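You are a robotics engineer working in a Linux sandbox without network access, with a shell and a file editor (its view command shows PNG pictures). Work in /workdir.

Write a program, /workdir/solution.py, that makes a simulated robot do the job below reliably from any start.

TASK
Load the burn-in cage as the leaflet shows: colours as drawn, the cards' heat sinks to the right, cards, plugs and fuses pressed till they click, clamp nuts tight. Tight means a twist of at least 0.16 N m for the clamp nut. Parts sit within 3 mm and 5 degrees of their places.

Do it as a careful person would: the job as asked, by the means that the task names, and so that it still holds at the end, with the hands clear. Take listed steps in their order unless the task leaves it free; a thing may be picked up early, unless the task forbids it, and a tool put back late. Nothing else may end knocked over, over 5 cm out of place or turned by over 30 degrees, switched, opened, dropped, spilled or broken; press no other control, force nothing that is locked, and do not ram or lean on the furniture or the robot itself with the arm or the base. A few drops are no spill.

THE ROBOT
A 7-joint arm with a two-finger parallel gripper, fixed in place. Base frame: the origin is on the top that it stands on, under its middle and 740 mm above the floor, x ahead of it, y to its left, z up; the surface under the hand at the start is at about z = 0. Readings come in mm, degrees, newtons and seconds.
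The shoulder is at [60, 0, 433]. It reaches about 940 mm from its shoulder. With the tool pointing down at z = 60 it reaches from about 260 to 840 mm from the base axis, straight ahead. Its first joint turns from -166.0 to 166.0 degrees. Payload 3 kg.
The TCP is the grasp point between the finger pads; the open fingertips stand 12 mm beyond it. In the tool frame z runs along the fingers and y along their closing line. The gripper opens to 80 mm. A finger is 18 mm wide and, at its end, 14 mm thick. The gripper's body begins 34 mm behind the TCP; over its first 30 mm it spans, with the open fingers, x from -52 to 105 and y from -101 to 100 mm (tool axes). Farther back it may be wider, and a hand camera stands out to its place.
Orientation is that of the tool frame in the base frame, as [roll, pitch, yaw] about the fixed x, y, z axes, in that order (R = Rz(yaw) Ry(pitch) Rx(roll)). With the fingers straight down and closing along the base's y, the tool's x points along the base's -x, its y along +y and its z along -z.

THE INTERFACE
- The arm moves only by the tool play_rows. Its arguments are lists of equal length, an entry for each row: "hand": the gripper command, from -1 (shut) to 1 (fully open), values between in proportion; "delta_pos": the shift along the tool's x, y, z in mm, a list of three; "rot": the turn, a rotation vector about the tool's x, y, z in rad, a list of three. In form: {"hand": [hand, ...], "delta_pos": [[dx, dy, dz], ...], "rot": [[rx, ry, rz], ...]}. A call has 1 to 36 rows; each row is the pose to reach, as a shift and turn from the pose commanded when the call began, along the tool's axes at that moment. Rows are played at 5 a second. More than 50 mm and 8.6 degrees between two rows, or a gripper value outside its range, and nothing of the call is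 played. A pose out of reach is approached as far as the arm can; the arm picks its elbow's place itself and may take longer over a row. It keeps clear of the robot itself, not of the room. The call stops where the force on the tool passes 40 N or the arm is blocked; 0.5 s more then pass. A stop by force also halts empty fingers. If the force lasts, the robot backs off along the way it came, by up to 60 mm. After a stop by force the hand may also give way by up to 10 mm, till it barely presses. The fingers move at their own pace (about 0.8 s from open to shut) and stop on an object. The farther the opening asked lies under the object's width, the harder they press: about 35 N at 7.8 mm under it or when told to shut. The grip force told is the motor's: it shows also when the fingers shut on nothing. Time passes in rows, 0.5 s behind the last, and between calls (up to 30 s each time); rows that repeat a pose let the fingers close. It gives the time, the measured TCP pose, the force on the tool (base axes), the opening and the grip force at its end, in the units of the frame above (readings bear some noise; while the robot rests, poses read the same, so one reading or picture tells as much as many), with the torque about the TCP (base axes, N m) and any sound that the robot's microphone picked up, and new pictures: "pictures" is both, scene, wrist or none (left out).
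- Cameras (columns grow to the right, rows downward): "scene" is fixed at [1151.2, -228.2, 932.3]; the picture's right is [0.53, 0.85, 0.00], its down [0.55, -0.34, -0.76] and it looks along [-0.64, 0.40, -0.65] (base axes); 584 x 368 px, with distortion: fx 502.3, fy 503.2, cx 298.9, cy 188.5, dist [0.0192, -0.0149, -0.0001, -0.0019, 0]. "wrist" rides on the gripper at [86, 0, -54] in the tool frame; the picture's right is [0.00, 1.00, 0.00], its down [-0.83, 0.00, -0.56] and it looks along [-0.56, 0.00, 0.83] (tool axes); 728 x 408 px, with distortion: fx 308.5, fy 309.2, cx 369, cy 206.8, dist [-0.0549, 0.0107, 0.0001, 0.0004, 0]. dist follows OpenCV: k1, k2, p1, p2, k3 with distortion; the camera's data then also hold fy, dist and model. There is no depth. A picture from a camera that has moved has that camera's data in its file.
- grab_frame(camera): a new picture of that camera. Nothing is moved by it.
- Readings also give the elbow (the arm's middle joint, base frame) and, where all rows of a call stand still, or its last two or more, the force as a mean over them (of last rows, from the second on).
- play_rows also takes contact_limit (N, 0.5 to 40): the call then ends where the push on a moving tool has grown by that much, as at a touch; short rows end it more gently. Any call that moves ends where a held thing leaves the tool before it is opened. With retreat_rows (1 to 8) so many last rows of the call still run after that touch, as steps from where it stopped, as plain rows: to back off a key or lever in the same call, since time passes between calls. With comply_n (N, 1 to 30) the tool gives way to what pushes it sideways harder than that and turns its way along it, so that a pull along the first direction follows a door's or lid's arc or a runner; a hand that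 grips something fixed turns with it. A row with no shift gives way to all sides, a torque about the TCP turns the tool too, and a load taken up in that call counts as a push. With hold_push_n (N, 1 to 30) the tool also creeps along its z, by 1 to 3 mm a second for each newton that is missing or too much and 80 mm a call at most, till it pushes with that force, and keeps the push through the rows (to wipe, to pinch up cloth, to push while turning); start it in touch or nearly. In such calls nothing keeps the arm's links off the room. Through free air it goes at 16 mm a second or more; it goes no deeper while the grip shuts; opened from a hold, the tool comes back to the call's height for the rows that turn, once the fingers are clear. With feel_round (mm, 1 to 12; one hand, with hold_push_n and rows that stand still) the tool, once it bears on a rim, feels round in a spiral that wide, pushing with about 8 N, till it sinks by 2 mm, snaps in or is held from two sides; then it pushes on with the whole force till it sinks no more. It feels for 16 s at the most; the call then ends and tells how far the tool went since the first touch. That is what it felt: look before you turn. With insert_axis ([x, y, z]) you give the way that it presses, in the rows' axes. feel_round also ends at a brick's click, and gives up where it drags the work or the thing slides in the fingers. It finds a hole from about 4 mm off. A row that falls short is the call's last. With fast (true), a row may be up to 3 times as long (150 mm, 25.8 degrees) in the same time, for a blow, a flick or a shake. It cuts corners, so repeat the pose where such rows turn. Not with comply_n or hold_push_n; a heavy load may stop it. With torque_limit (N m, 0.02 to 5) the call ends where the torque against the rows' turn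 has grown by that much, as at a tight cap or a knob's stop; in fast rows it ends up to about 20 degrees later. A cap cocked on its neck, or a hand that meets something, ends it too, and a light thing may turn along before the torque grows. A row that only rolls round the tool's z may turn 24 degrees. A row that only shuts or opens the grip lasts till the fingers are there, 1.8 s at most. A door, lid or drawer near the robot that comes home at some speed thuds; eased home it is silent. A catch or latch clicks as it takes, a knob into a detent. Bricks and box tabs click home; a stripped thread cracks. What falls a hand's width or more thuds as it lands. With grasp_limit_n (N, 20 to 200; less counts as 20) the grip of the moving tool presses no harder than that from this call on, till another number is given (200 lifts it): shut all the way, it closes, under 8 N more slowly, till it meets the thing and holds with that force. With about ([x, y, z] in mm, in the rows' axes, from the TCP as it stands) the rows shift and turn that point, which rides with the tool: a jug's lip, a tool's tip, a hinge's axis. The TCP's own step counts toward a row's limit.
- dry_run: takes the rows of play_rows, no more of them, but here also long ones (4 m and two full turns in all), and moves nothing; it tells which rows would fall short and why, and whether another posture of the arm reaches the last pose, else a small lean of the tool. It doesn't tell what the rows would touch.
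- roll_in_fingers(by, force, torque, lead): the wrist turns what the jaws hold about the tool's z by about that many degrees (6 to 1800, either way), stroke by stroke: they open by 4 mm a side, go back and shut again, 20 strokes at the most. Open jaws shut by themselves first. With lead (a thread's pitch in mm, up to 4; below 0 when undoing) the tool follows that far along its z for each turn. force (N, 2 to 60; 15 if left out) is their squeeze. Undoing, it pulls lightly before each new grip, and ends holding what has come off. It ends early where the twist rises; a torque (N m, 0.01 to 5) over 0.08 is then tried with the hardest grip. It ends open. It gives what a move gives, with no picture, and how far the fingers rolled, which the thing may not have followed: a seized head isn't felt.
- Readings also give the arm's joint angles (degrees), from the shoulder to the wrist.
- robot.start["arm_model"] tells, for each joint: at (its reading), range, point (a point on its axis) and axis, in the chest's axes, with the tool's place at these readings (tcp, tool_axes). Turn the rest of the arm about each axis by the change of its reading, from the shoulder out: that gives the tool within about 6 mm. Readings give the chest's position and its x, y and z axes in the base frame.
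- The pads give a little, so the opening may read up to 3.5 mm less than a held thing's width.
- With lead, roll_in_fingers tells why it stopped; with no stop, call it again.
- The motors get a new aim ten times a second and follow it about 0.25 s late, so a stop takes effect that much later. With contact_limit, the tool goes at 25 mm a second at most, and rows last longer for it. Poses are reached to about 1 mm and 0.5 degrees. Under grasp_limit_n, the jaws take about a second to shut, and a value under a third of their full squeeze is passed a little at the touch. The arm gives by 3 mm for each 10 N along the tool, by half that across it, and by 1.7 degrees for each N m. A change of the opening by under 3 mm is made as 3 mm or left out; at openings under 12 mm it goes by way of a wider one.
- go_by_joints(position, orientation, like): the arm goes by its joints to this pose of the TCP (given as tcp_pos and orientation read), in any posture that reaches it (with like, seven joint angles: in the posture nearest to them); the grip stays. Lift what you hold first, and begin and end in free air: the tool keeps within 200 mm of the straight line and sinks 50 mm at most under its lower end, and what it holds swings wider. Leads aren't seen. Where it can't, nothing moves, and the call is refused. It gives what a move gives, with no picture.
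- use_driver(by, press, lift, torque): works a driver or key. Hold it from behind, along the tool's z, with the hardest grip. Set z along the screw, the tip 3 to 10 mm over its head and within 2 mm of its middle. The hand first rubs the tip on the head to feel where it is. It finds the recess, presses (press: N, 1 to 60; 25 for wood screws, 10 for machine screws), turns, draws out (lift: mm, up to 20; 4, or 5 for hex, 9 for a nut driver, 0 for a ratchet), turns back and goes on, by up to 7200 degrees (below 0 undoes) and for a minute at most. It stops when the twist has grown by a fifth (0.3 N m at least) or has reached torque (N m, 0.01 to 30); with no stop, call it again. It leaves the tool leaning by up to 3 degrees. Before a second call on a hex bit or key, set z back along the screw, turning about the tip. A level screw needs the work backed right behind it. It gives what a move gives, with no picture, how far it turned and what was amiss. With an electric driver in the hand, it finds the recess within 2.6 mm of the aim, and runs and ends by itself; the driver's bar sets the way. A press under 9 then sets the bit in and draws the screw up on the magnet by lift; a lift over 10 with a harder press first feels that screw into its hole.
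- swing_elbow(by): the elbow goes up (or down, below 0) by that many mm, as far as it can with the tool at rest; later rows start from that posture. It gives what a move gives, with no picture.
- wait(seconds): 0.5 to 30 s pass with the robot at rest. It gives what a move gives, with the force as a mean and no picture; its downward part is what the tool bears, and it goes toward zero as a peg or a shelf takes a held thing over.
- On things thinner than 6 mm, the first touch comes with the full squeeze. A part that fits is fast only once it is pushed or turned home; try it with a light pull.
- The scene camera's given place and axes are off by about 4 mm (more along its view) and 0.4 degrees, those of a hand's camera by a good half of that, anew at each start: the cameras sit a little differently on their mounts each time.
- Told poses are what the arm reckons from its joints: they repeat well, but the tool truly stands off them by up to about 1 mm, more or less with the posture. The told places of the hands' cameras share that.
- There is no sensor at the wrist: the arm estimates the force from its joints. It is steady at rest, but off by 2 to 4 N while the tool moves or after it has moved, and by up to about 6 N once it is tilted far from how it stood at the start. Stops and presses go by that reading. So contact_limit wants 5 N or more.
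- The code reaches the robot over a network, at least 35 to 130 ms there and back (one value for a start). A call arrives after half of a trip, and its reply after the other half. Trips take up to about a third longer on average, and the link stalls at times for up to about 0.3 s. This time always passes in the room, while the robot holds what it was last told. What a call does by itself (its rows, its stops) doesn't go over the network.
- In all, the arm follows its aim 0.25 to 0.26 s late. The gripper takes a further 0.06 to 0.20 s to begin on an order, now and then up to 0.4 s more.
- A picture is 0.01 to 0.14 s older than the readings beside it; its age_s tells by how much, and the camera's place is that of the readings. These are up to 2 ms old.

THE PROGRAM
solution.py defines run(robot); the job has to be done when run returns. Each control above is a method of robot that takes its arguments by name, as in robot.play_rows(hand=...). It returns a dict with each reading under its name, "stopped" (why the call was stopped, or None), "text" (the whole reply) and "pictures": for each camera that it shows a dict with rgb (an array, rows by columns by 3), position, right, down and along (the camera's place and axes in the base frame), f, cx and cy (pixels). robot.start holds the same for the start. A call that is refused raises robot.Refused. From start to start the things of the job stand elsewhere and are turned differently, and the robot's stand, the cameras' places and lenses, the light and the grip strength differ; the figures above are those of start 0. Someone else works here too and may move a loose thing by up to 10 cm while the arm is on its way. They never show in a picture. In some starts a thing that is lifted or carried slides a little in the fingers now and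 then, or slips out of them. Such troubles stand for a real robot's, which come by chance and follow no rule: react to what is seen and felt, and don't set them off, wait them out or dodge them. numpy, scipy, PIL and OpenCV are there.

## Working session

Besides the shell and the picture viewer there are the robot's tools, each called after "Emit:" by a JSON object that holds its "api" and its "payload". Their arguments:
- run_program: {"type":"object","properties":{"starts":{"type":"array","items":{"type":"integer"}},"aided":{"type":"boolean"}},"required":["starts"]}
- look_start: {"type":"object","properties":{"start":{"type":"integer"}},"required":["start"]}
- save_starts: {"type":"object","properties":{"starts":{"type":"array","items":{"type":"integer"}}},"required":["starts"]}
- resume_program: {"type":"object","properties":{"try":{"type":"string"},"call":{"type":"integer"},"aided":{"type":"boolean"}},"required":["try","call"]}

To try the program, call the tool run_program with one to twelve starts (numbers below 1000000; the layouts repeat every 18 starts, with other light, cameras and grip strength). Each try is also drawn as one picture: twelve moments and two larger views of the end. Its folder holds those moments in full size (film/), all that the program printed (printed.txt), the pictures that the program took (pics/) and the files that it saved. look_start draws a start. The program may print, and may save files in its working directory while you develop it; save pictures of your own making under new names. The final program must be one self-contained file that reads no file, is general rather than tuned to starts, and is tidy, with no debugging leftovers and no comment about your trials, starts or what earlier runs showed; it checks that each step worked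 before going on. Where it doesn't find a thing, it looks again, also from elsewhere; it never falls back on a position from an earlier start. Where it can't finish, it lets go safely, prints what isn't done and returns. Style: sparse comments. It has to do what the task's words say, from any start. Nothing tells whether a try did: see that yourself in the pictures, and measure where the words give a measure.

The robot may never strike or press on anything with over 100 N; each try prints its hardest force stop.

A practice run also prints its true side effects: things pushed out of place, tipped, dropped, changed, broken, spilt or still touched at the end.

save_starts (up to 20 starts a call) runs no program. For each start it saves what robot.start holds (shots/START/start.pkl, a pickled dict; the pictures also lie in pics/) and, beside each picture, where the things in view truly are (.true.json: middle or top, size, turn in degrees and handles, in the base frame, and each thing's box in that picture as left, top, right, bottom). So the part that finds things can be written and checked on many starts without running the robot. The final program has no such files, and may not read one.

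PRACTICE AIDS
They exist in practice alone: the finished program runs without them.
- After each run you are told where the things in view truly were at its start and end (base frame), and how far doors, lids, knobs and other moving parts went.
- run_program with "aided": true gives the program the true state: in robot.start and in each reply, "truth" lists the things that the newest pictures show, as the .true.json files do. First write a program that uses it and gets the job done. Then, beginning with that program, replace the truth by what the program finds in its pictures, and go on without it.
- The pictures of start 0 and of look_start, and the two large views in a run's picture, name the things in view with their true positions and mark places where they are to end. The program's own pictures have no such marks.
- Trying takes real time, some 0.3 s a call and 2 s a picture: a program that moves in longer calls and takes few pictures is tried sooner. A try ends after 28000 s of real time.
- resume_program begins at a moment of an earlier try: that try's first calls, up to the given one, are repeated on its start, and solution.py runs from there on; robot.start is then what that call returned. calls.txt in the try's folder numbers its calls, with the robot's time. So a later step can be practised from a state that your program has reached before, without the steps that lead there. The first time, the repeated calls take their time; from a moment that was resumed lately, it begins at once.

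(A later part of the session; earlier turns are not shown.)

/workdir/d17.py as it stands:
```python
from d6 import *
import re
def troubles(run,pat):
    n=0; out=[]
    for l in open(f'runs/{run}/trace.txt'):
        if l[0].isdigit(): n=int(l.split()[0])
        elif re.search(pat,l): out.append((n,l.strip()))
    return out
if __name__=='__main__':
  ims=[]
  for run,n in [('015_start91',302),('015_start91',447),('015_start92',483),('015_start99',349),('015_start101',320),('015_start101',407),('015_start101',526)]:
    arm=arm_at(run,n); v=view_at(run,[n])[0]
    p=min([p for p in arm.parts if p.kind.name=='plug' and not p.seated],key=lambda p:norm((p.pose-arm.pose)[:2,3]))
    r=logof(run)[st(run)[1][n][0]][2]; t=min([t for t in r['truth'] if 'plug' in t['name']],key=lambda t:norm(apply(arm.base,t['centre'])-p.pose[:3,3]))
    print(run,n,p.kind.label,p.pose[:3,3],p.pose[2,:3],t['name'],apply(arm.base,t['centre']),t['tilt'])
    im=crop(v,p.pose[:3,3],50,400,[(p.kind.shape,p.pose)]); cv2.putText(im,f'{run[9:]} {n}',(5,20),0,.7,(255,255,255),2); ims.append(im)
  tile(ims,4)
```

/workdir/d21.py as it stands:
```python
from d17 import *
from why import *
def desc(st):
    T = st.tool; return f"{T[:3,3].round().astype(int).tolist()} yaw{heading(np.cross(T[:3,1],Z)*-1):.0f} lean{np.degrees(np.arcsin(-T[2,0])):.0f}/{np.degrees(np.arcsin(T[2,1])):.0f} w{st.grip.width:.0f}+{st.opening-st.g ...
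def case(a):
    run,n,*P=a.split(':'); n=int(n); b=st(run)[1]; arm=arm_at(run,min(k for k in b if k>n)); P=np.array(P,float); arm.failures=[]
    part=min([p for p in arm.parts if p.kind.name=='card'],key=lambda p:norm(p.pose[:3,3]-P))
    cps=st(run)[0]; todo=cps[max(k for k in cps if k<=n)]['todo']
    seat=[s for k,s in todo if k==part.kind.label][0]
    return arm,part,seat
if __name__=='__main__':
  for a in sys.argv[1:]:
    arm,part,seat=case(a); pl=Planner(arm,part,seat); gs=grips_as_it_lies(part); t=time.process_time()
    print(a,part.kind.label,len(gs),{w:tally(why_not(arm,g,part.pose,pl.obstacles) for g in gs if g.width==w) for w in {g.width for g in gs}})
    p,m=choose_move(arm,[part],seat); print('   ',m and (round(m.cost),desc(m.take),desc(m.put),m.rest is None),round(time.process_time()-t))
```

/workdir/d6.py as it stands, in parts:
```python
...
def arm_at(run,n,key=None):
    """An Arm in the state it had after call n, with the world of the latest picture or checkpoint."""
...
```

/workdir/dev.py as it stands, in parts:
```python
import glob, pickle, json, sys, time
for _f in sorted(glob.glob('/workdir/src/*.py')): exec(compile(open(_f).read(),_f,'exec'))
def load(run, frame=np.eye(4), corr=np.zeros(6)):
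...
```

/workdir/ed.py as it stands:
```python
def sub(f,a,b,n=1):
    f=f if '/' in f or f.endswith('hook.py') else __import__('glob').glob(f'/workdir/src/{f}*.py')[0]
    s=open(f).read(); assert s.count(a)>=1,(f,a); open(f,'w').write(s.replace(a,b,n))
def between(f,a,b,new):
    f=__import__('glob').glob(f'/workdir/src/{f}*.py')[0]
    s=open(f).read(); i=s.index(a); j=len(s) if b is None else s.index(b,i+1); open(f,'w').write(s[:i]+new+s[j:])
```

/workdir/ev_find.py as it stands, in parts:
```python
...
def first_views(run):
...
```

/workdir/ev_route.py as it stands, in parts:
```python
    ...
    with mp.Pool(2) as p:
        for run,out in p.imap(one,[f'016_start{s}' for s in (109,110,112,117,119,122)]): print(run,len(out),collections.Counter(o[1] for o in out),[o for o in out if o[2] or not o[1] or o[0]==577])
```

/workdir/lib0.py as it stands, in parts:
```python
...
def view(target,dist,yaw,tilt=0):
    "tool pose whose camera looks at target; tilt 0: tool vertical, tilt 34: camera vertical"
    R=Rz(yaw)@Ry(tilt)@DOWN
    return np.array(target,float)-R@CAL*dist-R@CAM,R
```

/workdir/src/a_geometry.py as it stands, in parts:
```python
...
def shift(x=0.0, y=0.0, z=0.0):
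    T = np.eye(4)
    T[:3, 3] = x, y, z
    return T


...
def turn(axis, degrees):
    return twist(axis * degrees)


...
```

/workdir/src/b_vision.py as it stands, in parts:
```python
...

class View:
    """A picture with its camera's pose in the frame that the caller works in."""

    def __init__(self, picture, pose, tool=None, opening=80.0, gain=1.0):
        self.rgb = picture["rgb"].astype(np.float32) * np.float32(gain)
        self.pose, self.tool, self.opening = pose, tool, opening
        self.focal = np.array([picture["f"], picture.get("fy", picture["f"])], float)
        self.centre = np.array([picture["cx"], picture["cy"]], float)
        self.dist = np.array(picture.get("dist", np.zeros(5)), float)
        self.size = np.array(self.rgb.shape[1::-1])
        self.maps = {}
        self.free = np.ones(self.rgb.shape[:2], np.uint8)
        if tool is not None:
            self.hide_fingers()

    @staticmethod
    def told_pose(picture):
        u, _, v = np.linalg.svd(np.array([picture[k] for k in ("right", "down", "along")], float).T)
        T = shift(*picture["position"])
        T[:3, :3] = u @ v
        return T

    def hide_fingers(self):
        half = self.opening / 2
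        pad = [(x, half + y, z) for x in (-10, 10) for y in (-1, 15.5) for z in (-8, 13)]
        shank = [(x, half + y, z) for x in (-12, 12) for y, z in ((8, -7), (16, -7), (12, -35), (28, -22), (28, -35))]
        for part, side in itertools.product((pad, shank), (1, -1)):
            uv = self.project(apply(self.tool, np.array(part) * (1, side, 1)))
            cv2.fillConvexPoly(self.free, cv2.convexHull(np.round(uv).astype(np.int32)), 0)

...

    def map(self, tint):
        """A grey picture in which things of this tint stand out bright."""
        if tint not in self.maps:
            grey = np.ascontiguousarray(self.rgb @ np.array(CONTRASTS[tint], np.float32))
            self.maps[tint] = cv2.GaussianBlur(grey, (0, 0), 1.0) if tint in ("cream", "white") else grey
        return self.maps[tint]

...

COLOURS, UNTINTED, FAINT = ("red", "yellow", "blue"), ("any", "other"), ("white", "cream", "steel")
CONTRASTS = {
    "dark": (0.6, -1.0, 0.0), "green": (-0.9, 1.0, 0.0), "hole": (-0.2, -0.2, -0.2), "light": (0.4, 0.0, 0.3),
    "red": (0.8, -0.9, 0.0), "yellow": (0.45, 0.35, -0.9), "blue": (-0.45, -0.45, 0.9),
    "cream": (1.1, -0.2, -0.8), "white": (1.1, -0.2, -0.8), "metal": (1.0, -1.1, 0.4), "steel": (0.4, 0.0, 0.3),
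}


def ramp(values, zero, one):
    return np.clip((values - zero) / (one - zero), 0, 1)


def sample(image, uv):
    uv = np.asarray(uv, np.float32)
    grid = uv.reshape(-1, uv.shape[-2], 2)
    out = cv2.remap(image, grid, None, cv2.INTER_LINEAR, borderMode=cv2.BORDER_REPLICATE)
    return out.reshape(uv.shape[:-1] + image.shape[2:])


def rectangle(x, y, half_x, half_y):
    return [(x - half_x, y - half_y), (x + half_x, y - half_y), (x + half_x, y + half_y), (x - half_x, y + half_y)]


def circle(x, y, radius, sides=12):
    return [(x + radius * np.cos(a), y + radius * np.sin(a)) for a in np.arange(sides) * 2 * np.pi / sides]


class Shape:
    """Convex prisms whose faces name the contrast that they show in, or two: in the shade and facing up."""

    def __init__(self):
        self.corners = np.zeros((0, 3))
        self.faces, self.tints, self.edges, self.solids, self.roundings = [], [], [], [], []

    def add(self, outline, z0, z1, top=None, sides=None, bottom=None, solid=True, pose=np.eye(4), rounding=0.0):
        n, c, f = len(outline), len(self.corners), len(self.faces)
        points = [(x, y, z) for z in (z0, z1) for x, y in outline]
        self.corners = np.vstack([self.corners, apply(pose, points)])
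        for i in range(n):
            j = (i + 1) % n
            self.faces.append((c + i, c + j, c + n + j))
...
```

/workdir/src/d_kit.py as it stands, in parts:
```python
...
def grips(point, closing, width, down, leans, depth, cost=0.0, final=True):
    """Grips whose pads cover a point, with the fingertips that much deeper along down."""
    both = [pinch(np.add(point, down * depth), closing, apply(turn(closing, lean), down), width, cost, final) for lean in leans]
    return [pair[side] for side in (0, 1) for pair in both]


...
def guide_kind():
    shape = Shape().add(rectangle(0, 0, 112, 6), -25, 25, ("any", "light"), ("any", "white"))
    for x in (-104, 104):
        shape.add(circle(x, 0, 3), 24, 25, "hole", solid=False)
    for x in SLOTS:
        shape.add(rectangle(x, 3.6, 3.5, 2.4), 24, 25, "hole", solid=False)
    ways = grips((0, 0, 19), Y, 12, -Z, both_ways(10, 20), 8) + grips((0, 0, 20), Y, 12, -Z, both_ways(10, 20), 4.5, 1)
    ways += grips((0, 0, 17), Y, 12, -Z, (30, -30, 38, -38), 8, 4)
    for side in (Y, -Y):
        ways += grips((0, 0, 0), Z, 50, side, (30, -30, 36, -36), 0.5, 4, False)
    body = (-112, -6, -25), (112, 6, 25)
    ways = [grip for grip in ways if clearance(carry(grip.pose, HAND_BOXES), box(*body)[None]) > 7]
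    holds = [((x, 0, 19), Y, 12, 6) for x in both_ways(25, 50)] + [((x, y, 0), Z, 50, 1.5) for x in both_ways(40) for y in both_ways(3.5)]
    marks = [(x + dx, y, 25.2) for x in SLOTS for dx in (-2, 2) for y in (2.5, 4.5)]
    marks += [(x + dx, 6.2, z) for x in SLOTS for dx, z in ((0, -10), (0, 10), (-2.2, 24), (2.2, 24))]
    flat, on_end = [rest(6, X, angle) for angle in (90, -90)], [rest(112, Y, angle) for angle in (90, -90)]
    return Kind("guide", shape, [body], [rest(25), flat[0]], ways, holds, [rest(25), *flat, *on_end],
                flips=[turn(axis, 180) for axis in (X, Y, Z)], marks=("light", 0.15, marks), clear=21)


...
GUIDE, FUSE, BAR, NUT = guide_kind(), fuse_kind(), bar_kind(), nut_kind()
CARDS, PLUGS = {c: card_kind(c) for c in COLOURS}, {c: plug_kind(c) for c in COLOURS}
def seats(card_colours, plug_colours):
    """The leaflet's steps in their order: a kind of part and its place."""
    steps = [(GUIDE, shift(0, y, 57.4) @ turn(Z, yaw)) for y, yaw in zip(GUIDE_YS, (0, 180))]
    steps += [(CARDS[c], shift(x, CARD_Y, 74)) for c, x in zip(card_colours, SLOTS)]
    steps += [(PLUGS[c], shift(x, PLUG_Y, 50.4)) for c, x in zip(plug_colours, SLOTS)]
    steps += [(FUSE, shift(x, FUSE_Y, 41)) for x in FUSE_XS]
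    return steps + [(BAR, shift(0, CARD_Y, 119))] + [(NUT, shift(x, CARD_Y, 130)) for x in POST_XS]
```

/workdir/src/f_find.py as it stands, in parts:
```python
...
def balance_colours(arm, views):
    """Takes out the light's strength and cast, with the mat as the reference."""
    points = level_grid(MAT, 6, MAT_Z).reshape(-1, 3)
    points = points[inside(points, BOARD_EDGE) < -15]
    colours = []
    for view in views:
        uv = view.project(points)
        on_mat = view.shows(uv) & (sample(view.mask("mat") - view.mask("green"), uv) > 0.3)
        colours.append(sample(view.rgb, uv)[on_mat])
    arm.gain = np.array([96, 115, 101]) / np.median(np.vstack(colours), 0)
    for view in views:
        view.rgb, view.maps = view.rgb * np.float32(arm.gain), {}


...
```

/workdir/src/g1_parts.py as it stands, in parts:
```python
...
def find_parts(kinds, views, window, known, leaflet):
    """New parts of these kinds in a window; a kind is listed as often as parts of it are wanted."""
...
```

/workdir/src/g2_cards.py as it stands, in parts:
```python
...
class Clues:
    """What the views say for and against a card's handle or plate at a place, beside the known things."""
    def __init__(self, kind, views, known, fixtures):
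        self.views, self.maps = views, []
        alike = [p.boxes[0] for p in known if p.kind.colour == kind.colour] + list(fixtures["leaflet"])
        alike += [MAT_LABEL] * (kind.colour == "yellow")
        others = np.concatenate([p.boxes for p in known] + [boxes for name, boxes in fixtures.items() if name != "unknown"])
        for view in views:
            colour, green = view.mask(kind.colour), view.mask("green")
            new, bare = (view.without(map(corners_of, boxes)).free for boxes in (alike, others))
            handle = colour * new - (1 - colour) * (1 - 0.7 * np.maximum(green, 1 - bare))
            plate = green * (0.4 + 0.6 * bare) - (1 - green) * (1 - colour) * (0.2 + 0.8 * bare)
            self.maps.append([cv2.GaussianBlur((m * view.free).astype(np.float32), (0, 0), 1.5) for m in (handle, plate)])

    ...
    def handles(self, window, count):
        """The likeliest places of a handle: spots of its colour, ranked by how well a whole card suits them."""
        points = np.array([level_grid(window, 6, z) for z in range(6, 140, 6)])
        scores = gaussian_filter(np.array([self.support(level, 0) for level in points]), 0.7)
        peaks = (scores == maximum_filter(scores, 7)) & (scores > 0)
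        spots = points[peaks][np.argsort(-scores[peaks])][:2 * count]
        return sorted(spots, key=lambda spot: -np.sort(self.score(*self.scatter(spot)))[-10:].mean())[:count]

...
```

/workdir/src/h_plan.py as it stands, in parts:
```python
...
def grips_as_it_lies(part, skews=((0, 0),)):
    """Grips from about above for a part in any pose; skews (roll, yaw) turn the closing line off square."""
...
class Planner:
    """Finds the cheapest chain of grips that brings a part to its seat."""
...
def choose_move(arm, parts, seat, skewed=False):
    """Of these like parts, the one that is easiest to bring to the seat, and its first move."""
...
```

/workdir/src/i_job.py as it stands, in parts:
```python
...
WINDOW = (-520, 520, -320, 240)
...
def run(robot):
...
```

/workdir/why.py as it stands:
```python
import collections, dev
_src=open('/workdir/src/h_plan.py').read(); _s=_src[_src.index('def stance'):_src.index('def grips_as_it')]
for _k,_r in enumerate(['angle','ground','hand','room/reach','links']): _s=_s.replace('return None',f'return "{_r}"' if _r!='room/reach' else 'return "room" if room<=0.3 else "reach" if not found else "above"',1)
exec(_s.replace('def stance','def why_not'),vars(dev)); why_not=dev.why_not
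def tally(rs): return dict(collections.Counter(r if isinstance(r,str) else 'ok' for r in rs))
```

```bash
cd /workdir && cat > /tmp/e.py <<'EOF'
from ed import *
sub('d','''grips((0, 0, 17), Y, 12, -Z, (30, -30, 38, -38), 8, 4)''','''grips((0, 0, 19), Y, 12, -Z, (30, -30), 7, 4)''')
between('b','class View:','    @staticmethod\n    def told_pose','''COLOURS, UNTINTED, FAINT = ("red", "yellow", "blue"), ("any", "other"), ("white", "cream", "steel")
CONTRASTS = {
    "dark": (0.6, -1.0, 0.0), "green": (-0.9, 1.0, 0.0), "hole": (-0.2, -0.2, -0.2), "light": (0.4, 0.0, 0.3),
    "red": (0.8, -0.9, 0.0), "yellow": (0.45, 0.35, -0.9), "blue": (-0.45, -0.45, 0.9),
    "cream": (1.1, -0.2, -0.8), "white": (1.1, -0.2, -0.8), "metal": (1.0, -1.1, 0.4), "steel": (0.4, 0.0, 0.3),
}


class Photo:
    """A picture's pixels and the layers made from them; only the latest layers are kept."""

    def __init__(self, pixels, gain):
        self.pixels, self.gain = pixels, np.float32(gain)

    @functools.lru_cache(8)
    def rgb(self):
        return self.pixels.astype(np.float32) * self.gain

    @functools.lru_cache(32)
    def map(self, tint):
        """A grey picture in which things of this tint stand out bright."""
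        grey = np.ascontiguousarray(self.rgb() @ np.array(CONTRASTS[tint], np.float32))
        return cv2.GaussianBlur(grey, (0, 0), 1.0) if tint in ("cream", "white") else grey

    @functools.lru_cache(12)
    def purity(self, colour):
        """A colour's contrast as a share of the brightness, which shading leaves alone."""
        return cv2.GaussianBlur(self.map(colour) / (sum(cv2.split(self.rgb())) + 20), (0, 0), 0.8)

    @functools.lru_cache(40)
    def mask(self, tint):
        """How surely each pixel has this tint, from 0 to 1."""
        tint = {"white": "cream", "steel": "light"}.get(tint, tint)
        red, green, blue = cv2.split(cv2.GaussianBlur(self.rgb(), (0, 0), 0.8))
        total = red + green + blue + 20
        verdure = (green - (red + blue) / 2) / (green + 8)
        if tint in ("light", "dark"):
            small = np.clip(cv2.resize(total, None, fx=0.25, fy=0.25, interpolation=cv2.INTER_AREA) / 3, 0, 255)
            around = 3.0 * cv2.resize(cv2.medianBlur(small.astype(np.uint8), 31), total.shape[::-1])
        masks = {
            "red": lambda: ramp((red - green) / total, 0.2, 0.3),
            "yellow": lambda: ramp((green - blue) / total, 0.12, 0.2) * ramp((red - green) / total, 0, 0.03),
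            "blue": lambda: ramp((blue - red) / total, 0.14, 0.24),
            "cream": lambda: ramp((red - blue) / total, 0, 0.02) * ramp((red - blue) / total, 0.2, 0.12) * ramp(total, 130, 220),
            "light": lambda: ramp(total / around, 1.0, 1.2) * ramp(verdure, 0.1, 0.05),
            "dark": lambda: ramp(total / around, 0.9, 0.65) * ramp(verdure, 0.12, 0.07),
            "green": lambda: ramp(verdure, 0.25, 0.4),
            "mat": lambda: ramp(verdure, 0.04, 0.13)}
        return masks[tint]().astype(np.float32)


class View:
    """A photo with its camera's pose in the frame that the caller works in."""

    def __init__(self, picture, pose, tool=None, opening=80.0, gain=1.0):
        self.photo = Photo(picture["rgb"], gain)
        self.pose, self.tool, self.opening = pose, tool, opening
        self.focal = np.array([picture["f"], picture.get("fy", picture["f"])], float)
        self.centre = np.array([picture["cx"], picture["cy"]], float)
        self.dist = np.array(picture.get("dist", np.zeros(5)), float)
        self.size = np.array(picture["rgb"].shape[1::-1])
        self.free = np.ones(picture["rgb"].shape[:2], np.uint8)
        if tool is not None:
            self.hide_fingers()

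''')
between('b','\n    def map(self, tint):\n        """A grey picture in which things of this tint stand out bright."""\n        if tint not','def ramp','\n\n')
import re,glob
for f in glob.glob('src/*.py'):
    s=open(f).read()
    s=s.replace("view.rgb, view.maps = view.rgb * np.float32(arm.gain), {}","view.photo = Photo(view.photo.pixels, arm.gain)")
    s=re.sub(r'view\.(map|mask|purity)\(',r'view.photo.\1(',s); s=re.sub(r'view\.rgb\b','view.photo.rgb()',s)
    open(f,'w').write(s)
sub('g2','''            self.maps.append([cv2.GaussianBlur((m * view.free).astype(np.float32), (0, 0), 1.5) for m in (handle, plate)])''','''            self.maps.append([cv2.GaussianBlur((m * view.free).astype(np.float32), (0, 0), 1.5) for m in (handle, plate)])''')
EOF
python3 /tmp/e.py; cat >> dev.py <<'EOF'

View.rgb=property(lambda v:np.clip(v.photo.rgb(),0,255),lambda v,x:None)
EOF
sed -n '/def shows/,/def sample/p' src/b_vision.py; cat > t_.py <<'EOF'
from ev_find import *
import resource
V,a,truth,kinds=first_views('016_start122'); print(len(V),resource.getrusage(0).ru_maxrss//1000); t=time.process_time()
parts=find_parts(kinds,V,WINDOW,[],a['fixtures']['leaflet']); print(len(parts),time.process_time()-t,resource.getrusage(0).ru_maxrss//1000,Photo.mask.cache_info(),Photo.map.cache_info(),Photo.rgb.cache_info())
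t=time.process_time(); Clues(CARDS['red'],V,parts,a['fixtures']).handles(WINDOW,3); print(time.process_time()-t,resource.getrusage(0).ru_maxrss//1000)
EOF
python3 t_.py
```

```text
    def shows(self, uv, margin=3):
        inside = np.all((uv >= margin) & (uv <= self.size - 1 - margin), -1)
        ij = np.clip(np.round(uv), 0, self.size - 1).astype(int)
        return inside & (self.free[ij[..., 1], ij[..., 0]] > 0)


def ramp(values, zero, one):
    return np.clip((values - zero) / (one - zero), 0, 1)


def sample(image, uv):
18 204
19 50.671344001 423 CacheInfo(hits=43, misses=371, maxsize=40, currsize=40) CacheInfo(hits=11040, misses=184, maxsize=32, currsize=32) CacheInfo(hits=3853, misses=239, maxsize=8, currsize=8)
1.1551407050000009 423
```

```bash
cd /workdir && cat > ev_guide.py <<'EOF'
from d21 import *
import multiprocessing as mp
POSES={'flat125':shift(-258,125,14)@turn(X,90),'flat184':shift(-258,184,14)@turn(X,-90),'edge202':shift(-257,202,11)@turn(X,-99),'lean':shift(-254,126,21)@turn(X,70),'pins':shift(-256,152,43)@turn(Y,5),'up164':shift(-257,164,33),'flat66':shift(-257,-60,14)@turn(X,90)}
def one(run):
    out=[]
    for name,P in POSES.items():
        arm=arm_at(run,min(st(run)[0])); gs=[p for p in arm.parts if p.kind is GUIDE]; S=[s for _,s in seats([],[])[:2]]
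        gs[0].pose,gs[0].seated=S[0],True; part=gs[1]; part.pose=P; t=time.process_time()
        p,m=choose_move(arm,[part],S[1]); sk=''
        if not m: sk='S'; p,m=choose_move(arm,[part],S[1],True)
        out.append(f"{name}:{sk}{m and round(m.cost)}/{time.process_time()-t:.0f}s")
        if not m: pl=Planner(arm,part,S[1]); out.append(str(tally(why_not(arm,g,part.pose,pl.obstacles) for g in grips_as_it_lies(part))).replace("'",'').replace(' ',''))
    return run[9:]+' '+' '.join(out)
if __name__=='__main__':
    with mp.Pool(2) as p:
        for s in p.imap(one,[f'016_start{s}' for s in (109,110,112,117,119,122)]): print(s)
EOF
time python3 ev_guide.py
```

```text
109 flat125:SNone/2s {hand:58,ground:26} flat184:43/1s edge202:53/5s lean:82/7s pins:0/1s up164:1/0s flat66:SNone/2s {hand:58,ground:26}
110 flat125:SNone/2s {hand:58,ground:26} flat184:SNone/15s {hand:34,ok:14,reach:10,ground:26} edge202:SNone/15s {hand:29,ok:8,ground:40,reach:7} lean:91/5s pins:0/1s up164:1/0s flat66:SNone/2s {hand:58,ground:26}
112 flat125:SNone/2s {hand:58,ground:26} flat184:58/5s edge202:87/6s lean:88/7s pins:0/1s up164:2/0s flat66:SNone/2s {hand:58,ground:26}
117 flat125:SNone/2s {hand:58,ground:26} flat184:89/7s edge202:S100/9s lean:93/7s pins:0/1s up164:1/0s flat66:SNone/2s {hand:58,ground:26}
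119 flat125:SNone/2s {hand:58,ground:26} flat184:42/1s edge202:53/2s lean:84/5s pins:0/1s up164:1/0s flat66:SNone/2s {hand:58,ground:26}
122 flat125:SNone/2s {hand:58,ground:26} flat184:SNone/2s {hand:58,ground:26} edge202:SNone/2s {hand:44,ground:40} lean:90/7s pins:0/1s up164:1/0s flat66:SNone/2s {hand:58,ground:26}
real	1m17.845s
user	2m27.797s
sys	0m0.899s
```

```bash
cd /workdir && ls && wc -l src/*.py && cat build.py && cat ed.py && cat hook.py
```

```text
build.py
d1.py
d10.py
d11.py
d12.py
d13.py
d14.py
d15.py
d16.py
d17.py
d18.py
d19.py
d2.py
d20.py
d21.py
d22.py
d23.py
d3.py
d4.py
d5.py
d6.py
d7.py
d8.py
d9.py
dev.py
e1.py
e2.py
e3.py
e4.py
e5.py
ed.py
ev_board.py
ev_find.py
ev_flip.py
ev_guide.py
ev_holds.pkl
ev_holds.py
ev_plan.py
ev_route.py
ev_shove.py
ev_sits.py
fallen.pkl
gcases.pkl
holds.pkl
hook.py
k1.py
kits.pkl
lib0.py
lint.py
m1.py
m2.py
m3.py
m4.py
mk_fallen.py
mk_holds.py
mont.py
nt.sh
pics
runs
sh_holds.py
shots
solution.py
src
src_bak1
src_bak2
src_bak3
start0
sub.py
t1.py
t2_.py
t_.py
tools.py
tr.sh
v
v1.py
why.py
x_arm.py
x_drop.py
x_dropg.py
   104 src/a_geometry.py
   289 src/b_vision.py
   117 src/c_body.py
   233 src/d_kit.py
   266 src/e_arm.py
   166 src/f_find.py
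   214 src/g1_parts.py
   102 src/g2_cards.py
   228 src/h_plan.py
   442 src/i_job.py
  2161 total
import sys,glob,pickle,base64
s=''.join(open(f).read() for f in sorted(glob.glob('/workdir/src/*.py')))+open('/workdir/hook.py').read()
if len(sys.argv)>2:
    st=pickle.load(open(f'/workdir/runs/{sys.argv[1]}/states.pkl','rb'))[0][int(sys.argv[2])]
    s+=f'_STATE,_FIRST={base64.b64encode(pickle.dumps(st))!r},{sys.argv[2]}\n'
for f in sys.argv[3:]: s+=open(f).read()
open('/workdir/solution.py','w').write(s); compile(s,'s','exec')
def sub(f,a,b,n=1):
    f=f if '/' in f or f.endswith('hook.py') else __import__('glob').glob(f'/workdir/src/{f}*.py')[0]
    s=open(f).read(); assert s.count(a)>=1,(f,a); open(f,'w').write(s.replace(a,b,n))
def between(f,a,b,new):
    f=__import__('glob').glob(f'/workdir/src/{f}*.py')[0]
    s=open(f).read(); i=s.index(a); j=len(s) if b is None else s.index(b,i+1); open(f,'w').write(s[:i]+new+s[j:])


import pickle as _pickle, time as _time, base64 as _b64, traceback as _tb
np.set_printoptions(suppress=True, precision=2, linewidth=220)
_KINDS = {k.label: k for k in [GUIDE, FUSE, BAR, NUT, *CARDS.values(), *PLUGS.values()]}
class _Spy:
    def __init__(s, robot):
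        s._r, s.Refused, s.start, s.log, s.states, s.bases = robot, robot.Refused, dict(robot.start), [], {}, {}
        if 'arm_model' not in s.start:
            s.start['arm_model'] = dict(range=[[-164.0, 164.0], [-99.0, 99.0], [-164.0, 164.0], [6.0, 174.0], [-164.0, 164.0], [-33.0, 179.0], [-209.0, 119.0]], point=[[60., 0, 0]])
        s.log.append(('start', {}, s._lean(s.start))); s.f = open('trace.txt', 'w'); s.arm = None; s.n = _FIRST
    def _lean(s, r):
        r = dict(r); r['pictures'] = {k: {a: (cv2.imencode('.png', b)[1] if a == 'rgb' else b) for a, b in p.items()} for k, p in (r.get('pictures') or {}).items()}
        return r
    def __getattr__(s, name):
        def call(**kw):
            s.n += 1
            try: r = getattr(s._r, name)(**kw)
            except s.Refused as e:
                s.log.append((name, kw, str(e))); print(s.n, name, 'REFUSED', e, file=s.f, flush=True); raise
            s.log.append((name, kw, s._lean(r)))
            a = s.arm
            if a and r.get('pictures'): s.bases[s.n] = (len(s.log) - 1, _dump(a))
            if 'tcp_pos' in r:
                P = (a.base if a else np.eye(4)) @ tool_pose(r)
                extra = [l for l in r['text'].split('\n') if not l.startswith(('chest', 'elbow', 'joints allow', 'tcp_pos', 'orientation', 'time', 'contact_force', 'torque', 'opening', 'grip_force', 'joint angles', 'mean force', 'pictures', 'truth'))]
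                opts = {k: v for k, v in kw.items() if k not in ('hand', 'delta_pos', 'rot', 'position', 'orientation', 'like')}
                print(s.n, name[:4], f"t{r['time']:.0f}", P[:3, 3].round(1), 'F', np.round((a.base[:3, :3] if a else np.eye(3)) @ r['contact_force'], 0), 'o', r['opening'], 'q', np.round(r['joint angles']).astype(int), opts or '', '; '.join(extra)[:300], file=s.f, flush=True)
                if r.get('truth') and a and r.get('pictures') and a.parts:
                    things = r['truth']['things'] if isinstance(r['truth'], dict) and 'things' in r['truth'] else r['truth']
                    try:
                        t = min(things, key=lambda t: norm(apply(a.base, t['centre']) - P[:3, 3]))
                        print('  T', t['name'], apply(a.base, t['centre']).round(1), round(wrap(t['yaw'] + heading(a.base[:, 0]))), t['tilt'], file=s.f, flush=True)
                    except Exception as e: print('  T?', e, file=s.f)
            return r
        return call
    def note(s, *a):
        print('#', *a, file=s.f, flush=True)
def note(*a):
    if a[0] == 'TROUBLE': print('!', _SPY.n, a[1])
    if _SPY: _SPY.note(*a)
def describe(st):
    T = st.tool; return f"{T[:3,3].round().astype(int).tolist()} yaw{heading(np.cross(T[:3,1],Z)*-1):.0f} lean{np.degrees(np.arcsin(-T[2,0])):.0f}/{np.degrees(np.arcsin(T[2,1])):.0f} w{st.grip.width:.0f}+{st.opening-st.grip.width:.0f} c{st.cost:.1f}"
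def _dump(a):
    d = {k: v for k, v in vars(a).items() if k not in ('robot', 'reading', 'parts', 'held')}
    d['parts'] = [{**vars(p), 'kind': p.kind.label, 'views': []} for p in a.parts]
    d['held'] = a.parts.index(a.held) if a.held in a.parts else None
    return copy.deepcopy(d)
def _load(a, d):
    d = dict(d); parts = []
    for v in d.pop('parts'):
        p = Part(_KINDS[v['kind']], v['pose']); vars(p).update({**v, 'kind': p.kind}); parts.append(p)
    held = d.pop('held'); vars(a).update(d); a.parts = parts; a.held = None if held is None else parts[held]
def checkpoint(job):
    _SPY.states[_SPY.n] = dict(arm=_dump(job.arm), todo=[(k.label, s) for k, s in job.todo], lodged=job.arm.parts.index(job.lodged) if job.lodged else None)
    note('CHECKPOINT', _SPY.n, 'step', 19 - len(job.todo))
def restore(job):
    if _STATE:
        d = _pickle.loads(_b64.b64decode(_STATE)); _load(job.arm, d['arm']); job.todo = [(_KINDS[k], s) for k, s in d['todo']]
        job.arm.fixtures['cage'] = CAGE_BOXES; job.lodged = None if d.get('lodged') is None else job.arm.parts[d['lodged']]
_SPY = None
_Arm_init = Arm.__init__
def _init(self, robot):
    _Arm_init(self, robot)
    if isinstance(robot, _Spy): robot.arm = self
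Arm.__init__ = _init
_run = run
def run(robot):
    global _SPY
    _SPY = _Spy(robot); t = _time.process_time()
    try: _run(_SPY)
    except Exception: print(_tb.format_exc()[-(900 if 'subset done' not in _tb.format_exc() else 12):])
    finally:
        _SPY.f.close(); _pickle.dump(_SPY.log, open('log.pkl', 'wb')); _pickle.dump((_SPY.states, _SPY.bases), open('states.pkl', 'wb')); print('calls', _SPY.n, 'cpu', round(_time.process_time() - t))
_STATE, _FIRST = None, 0
```

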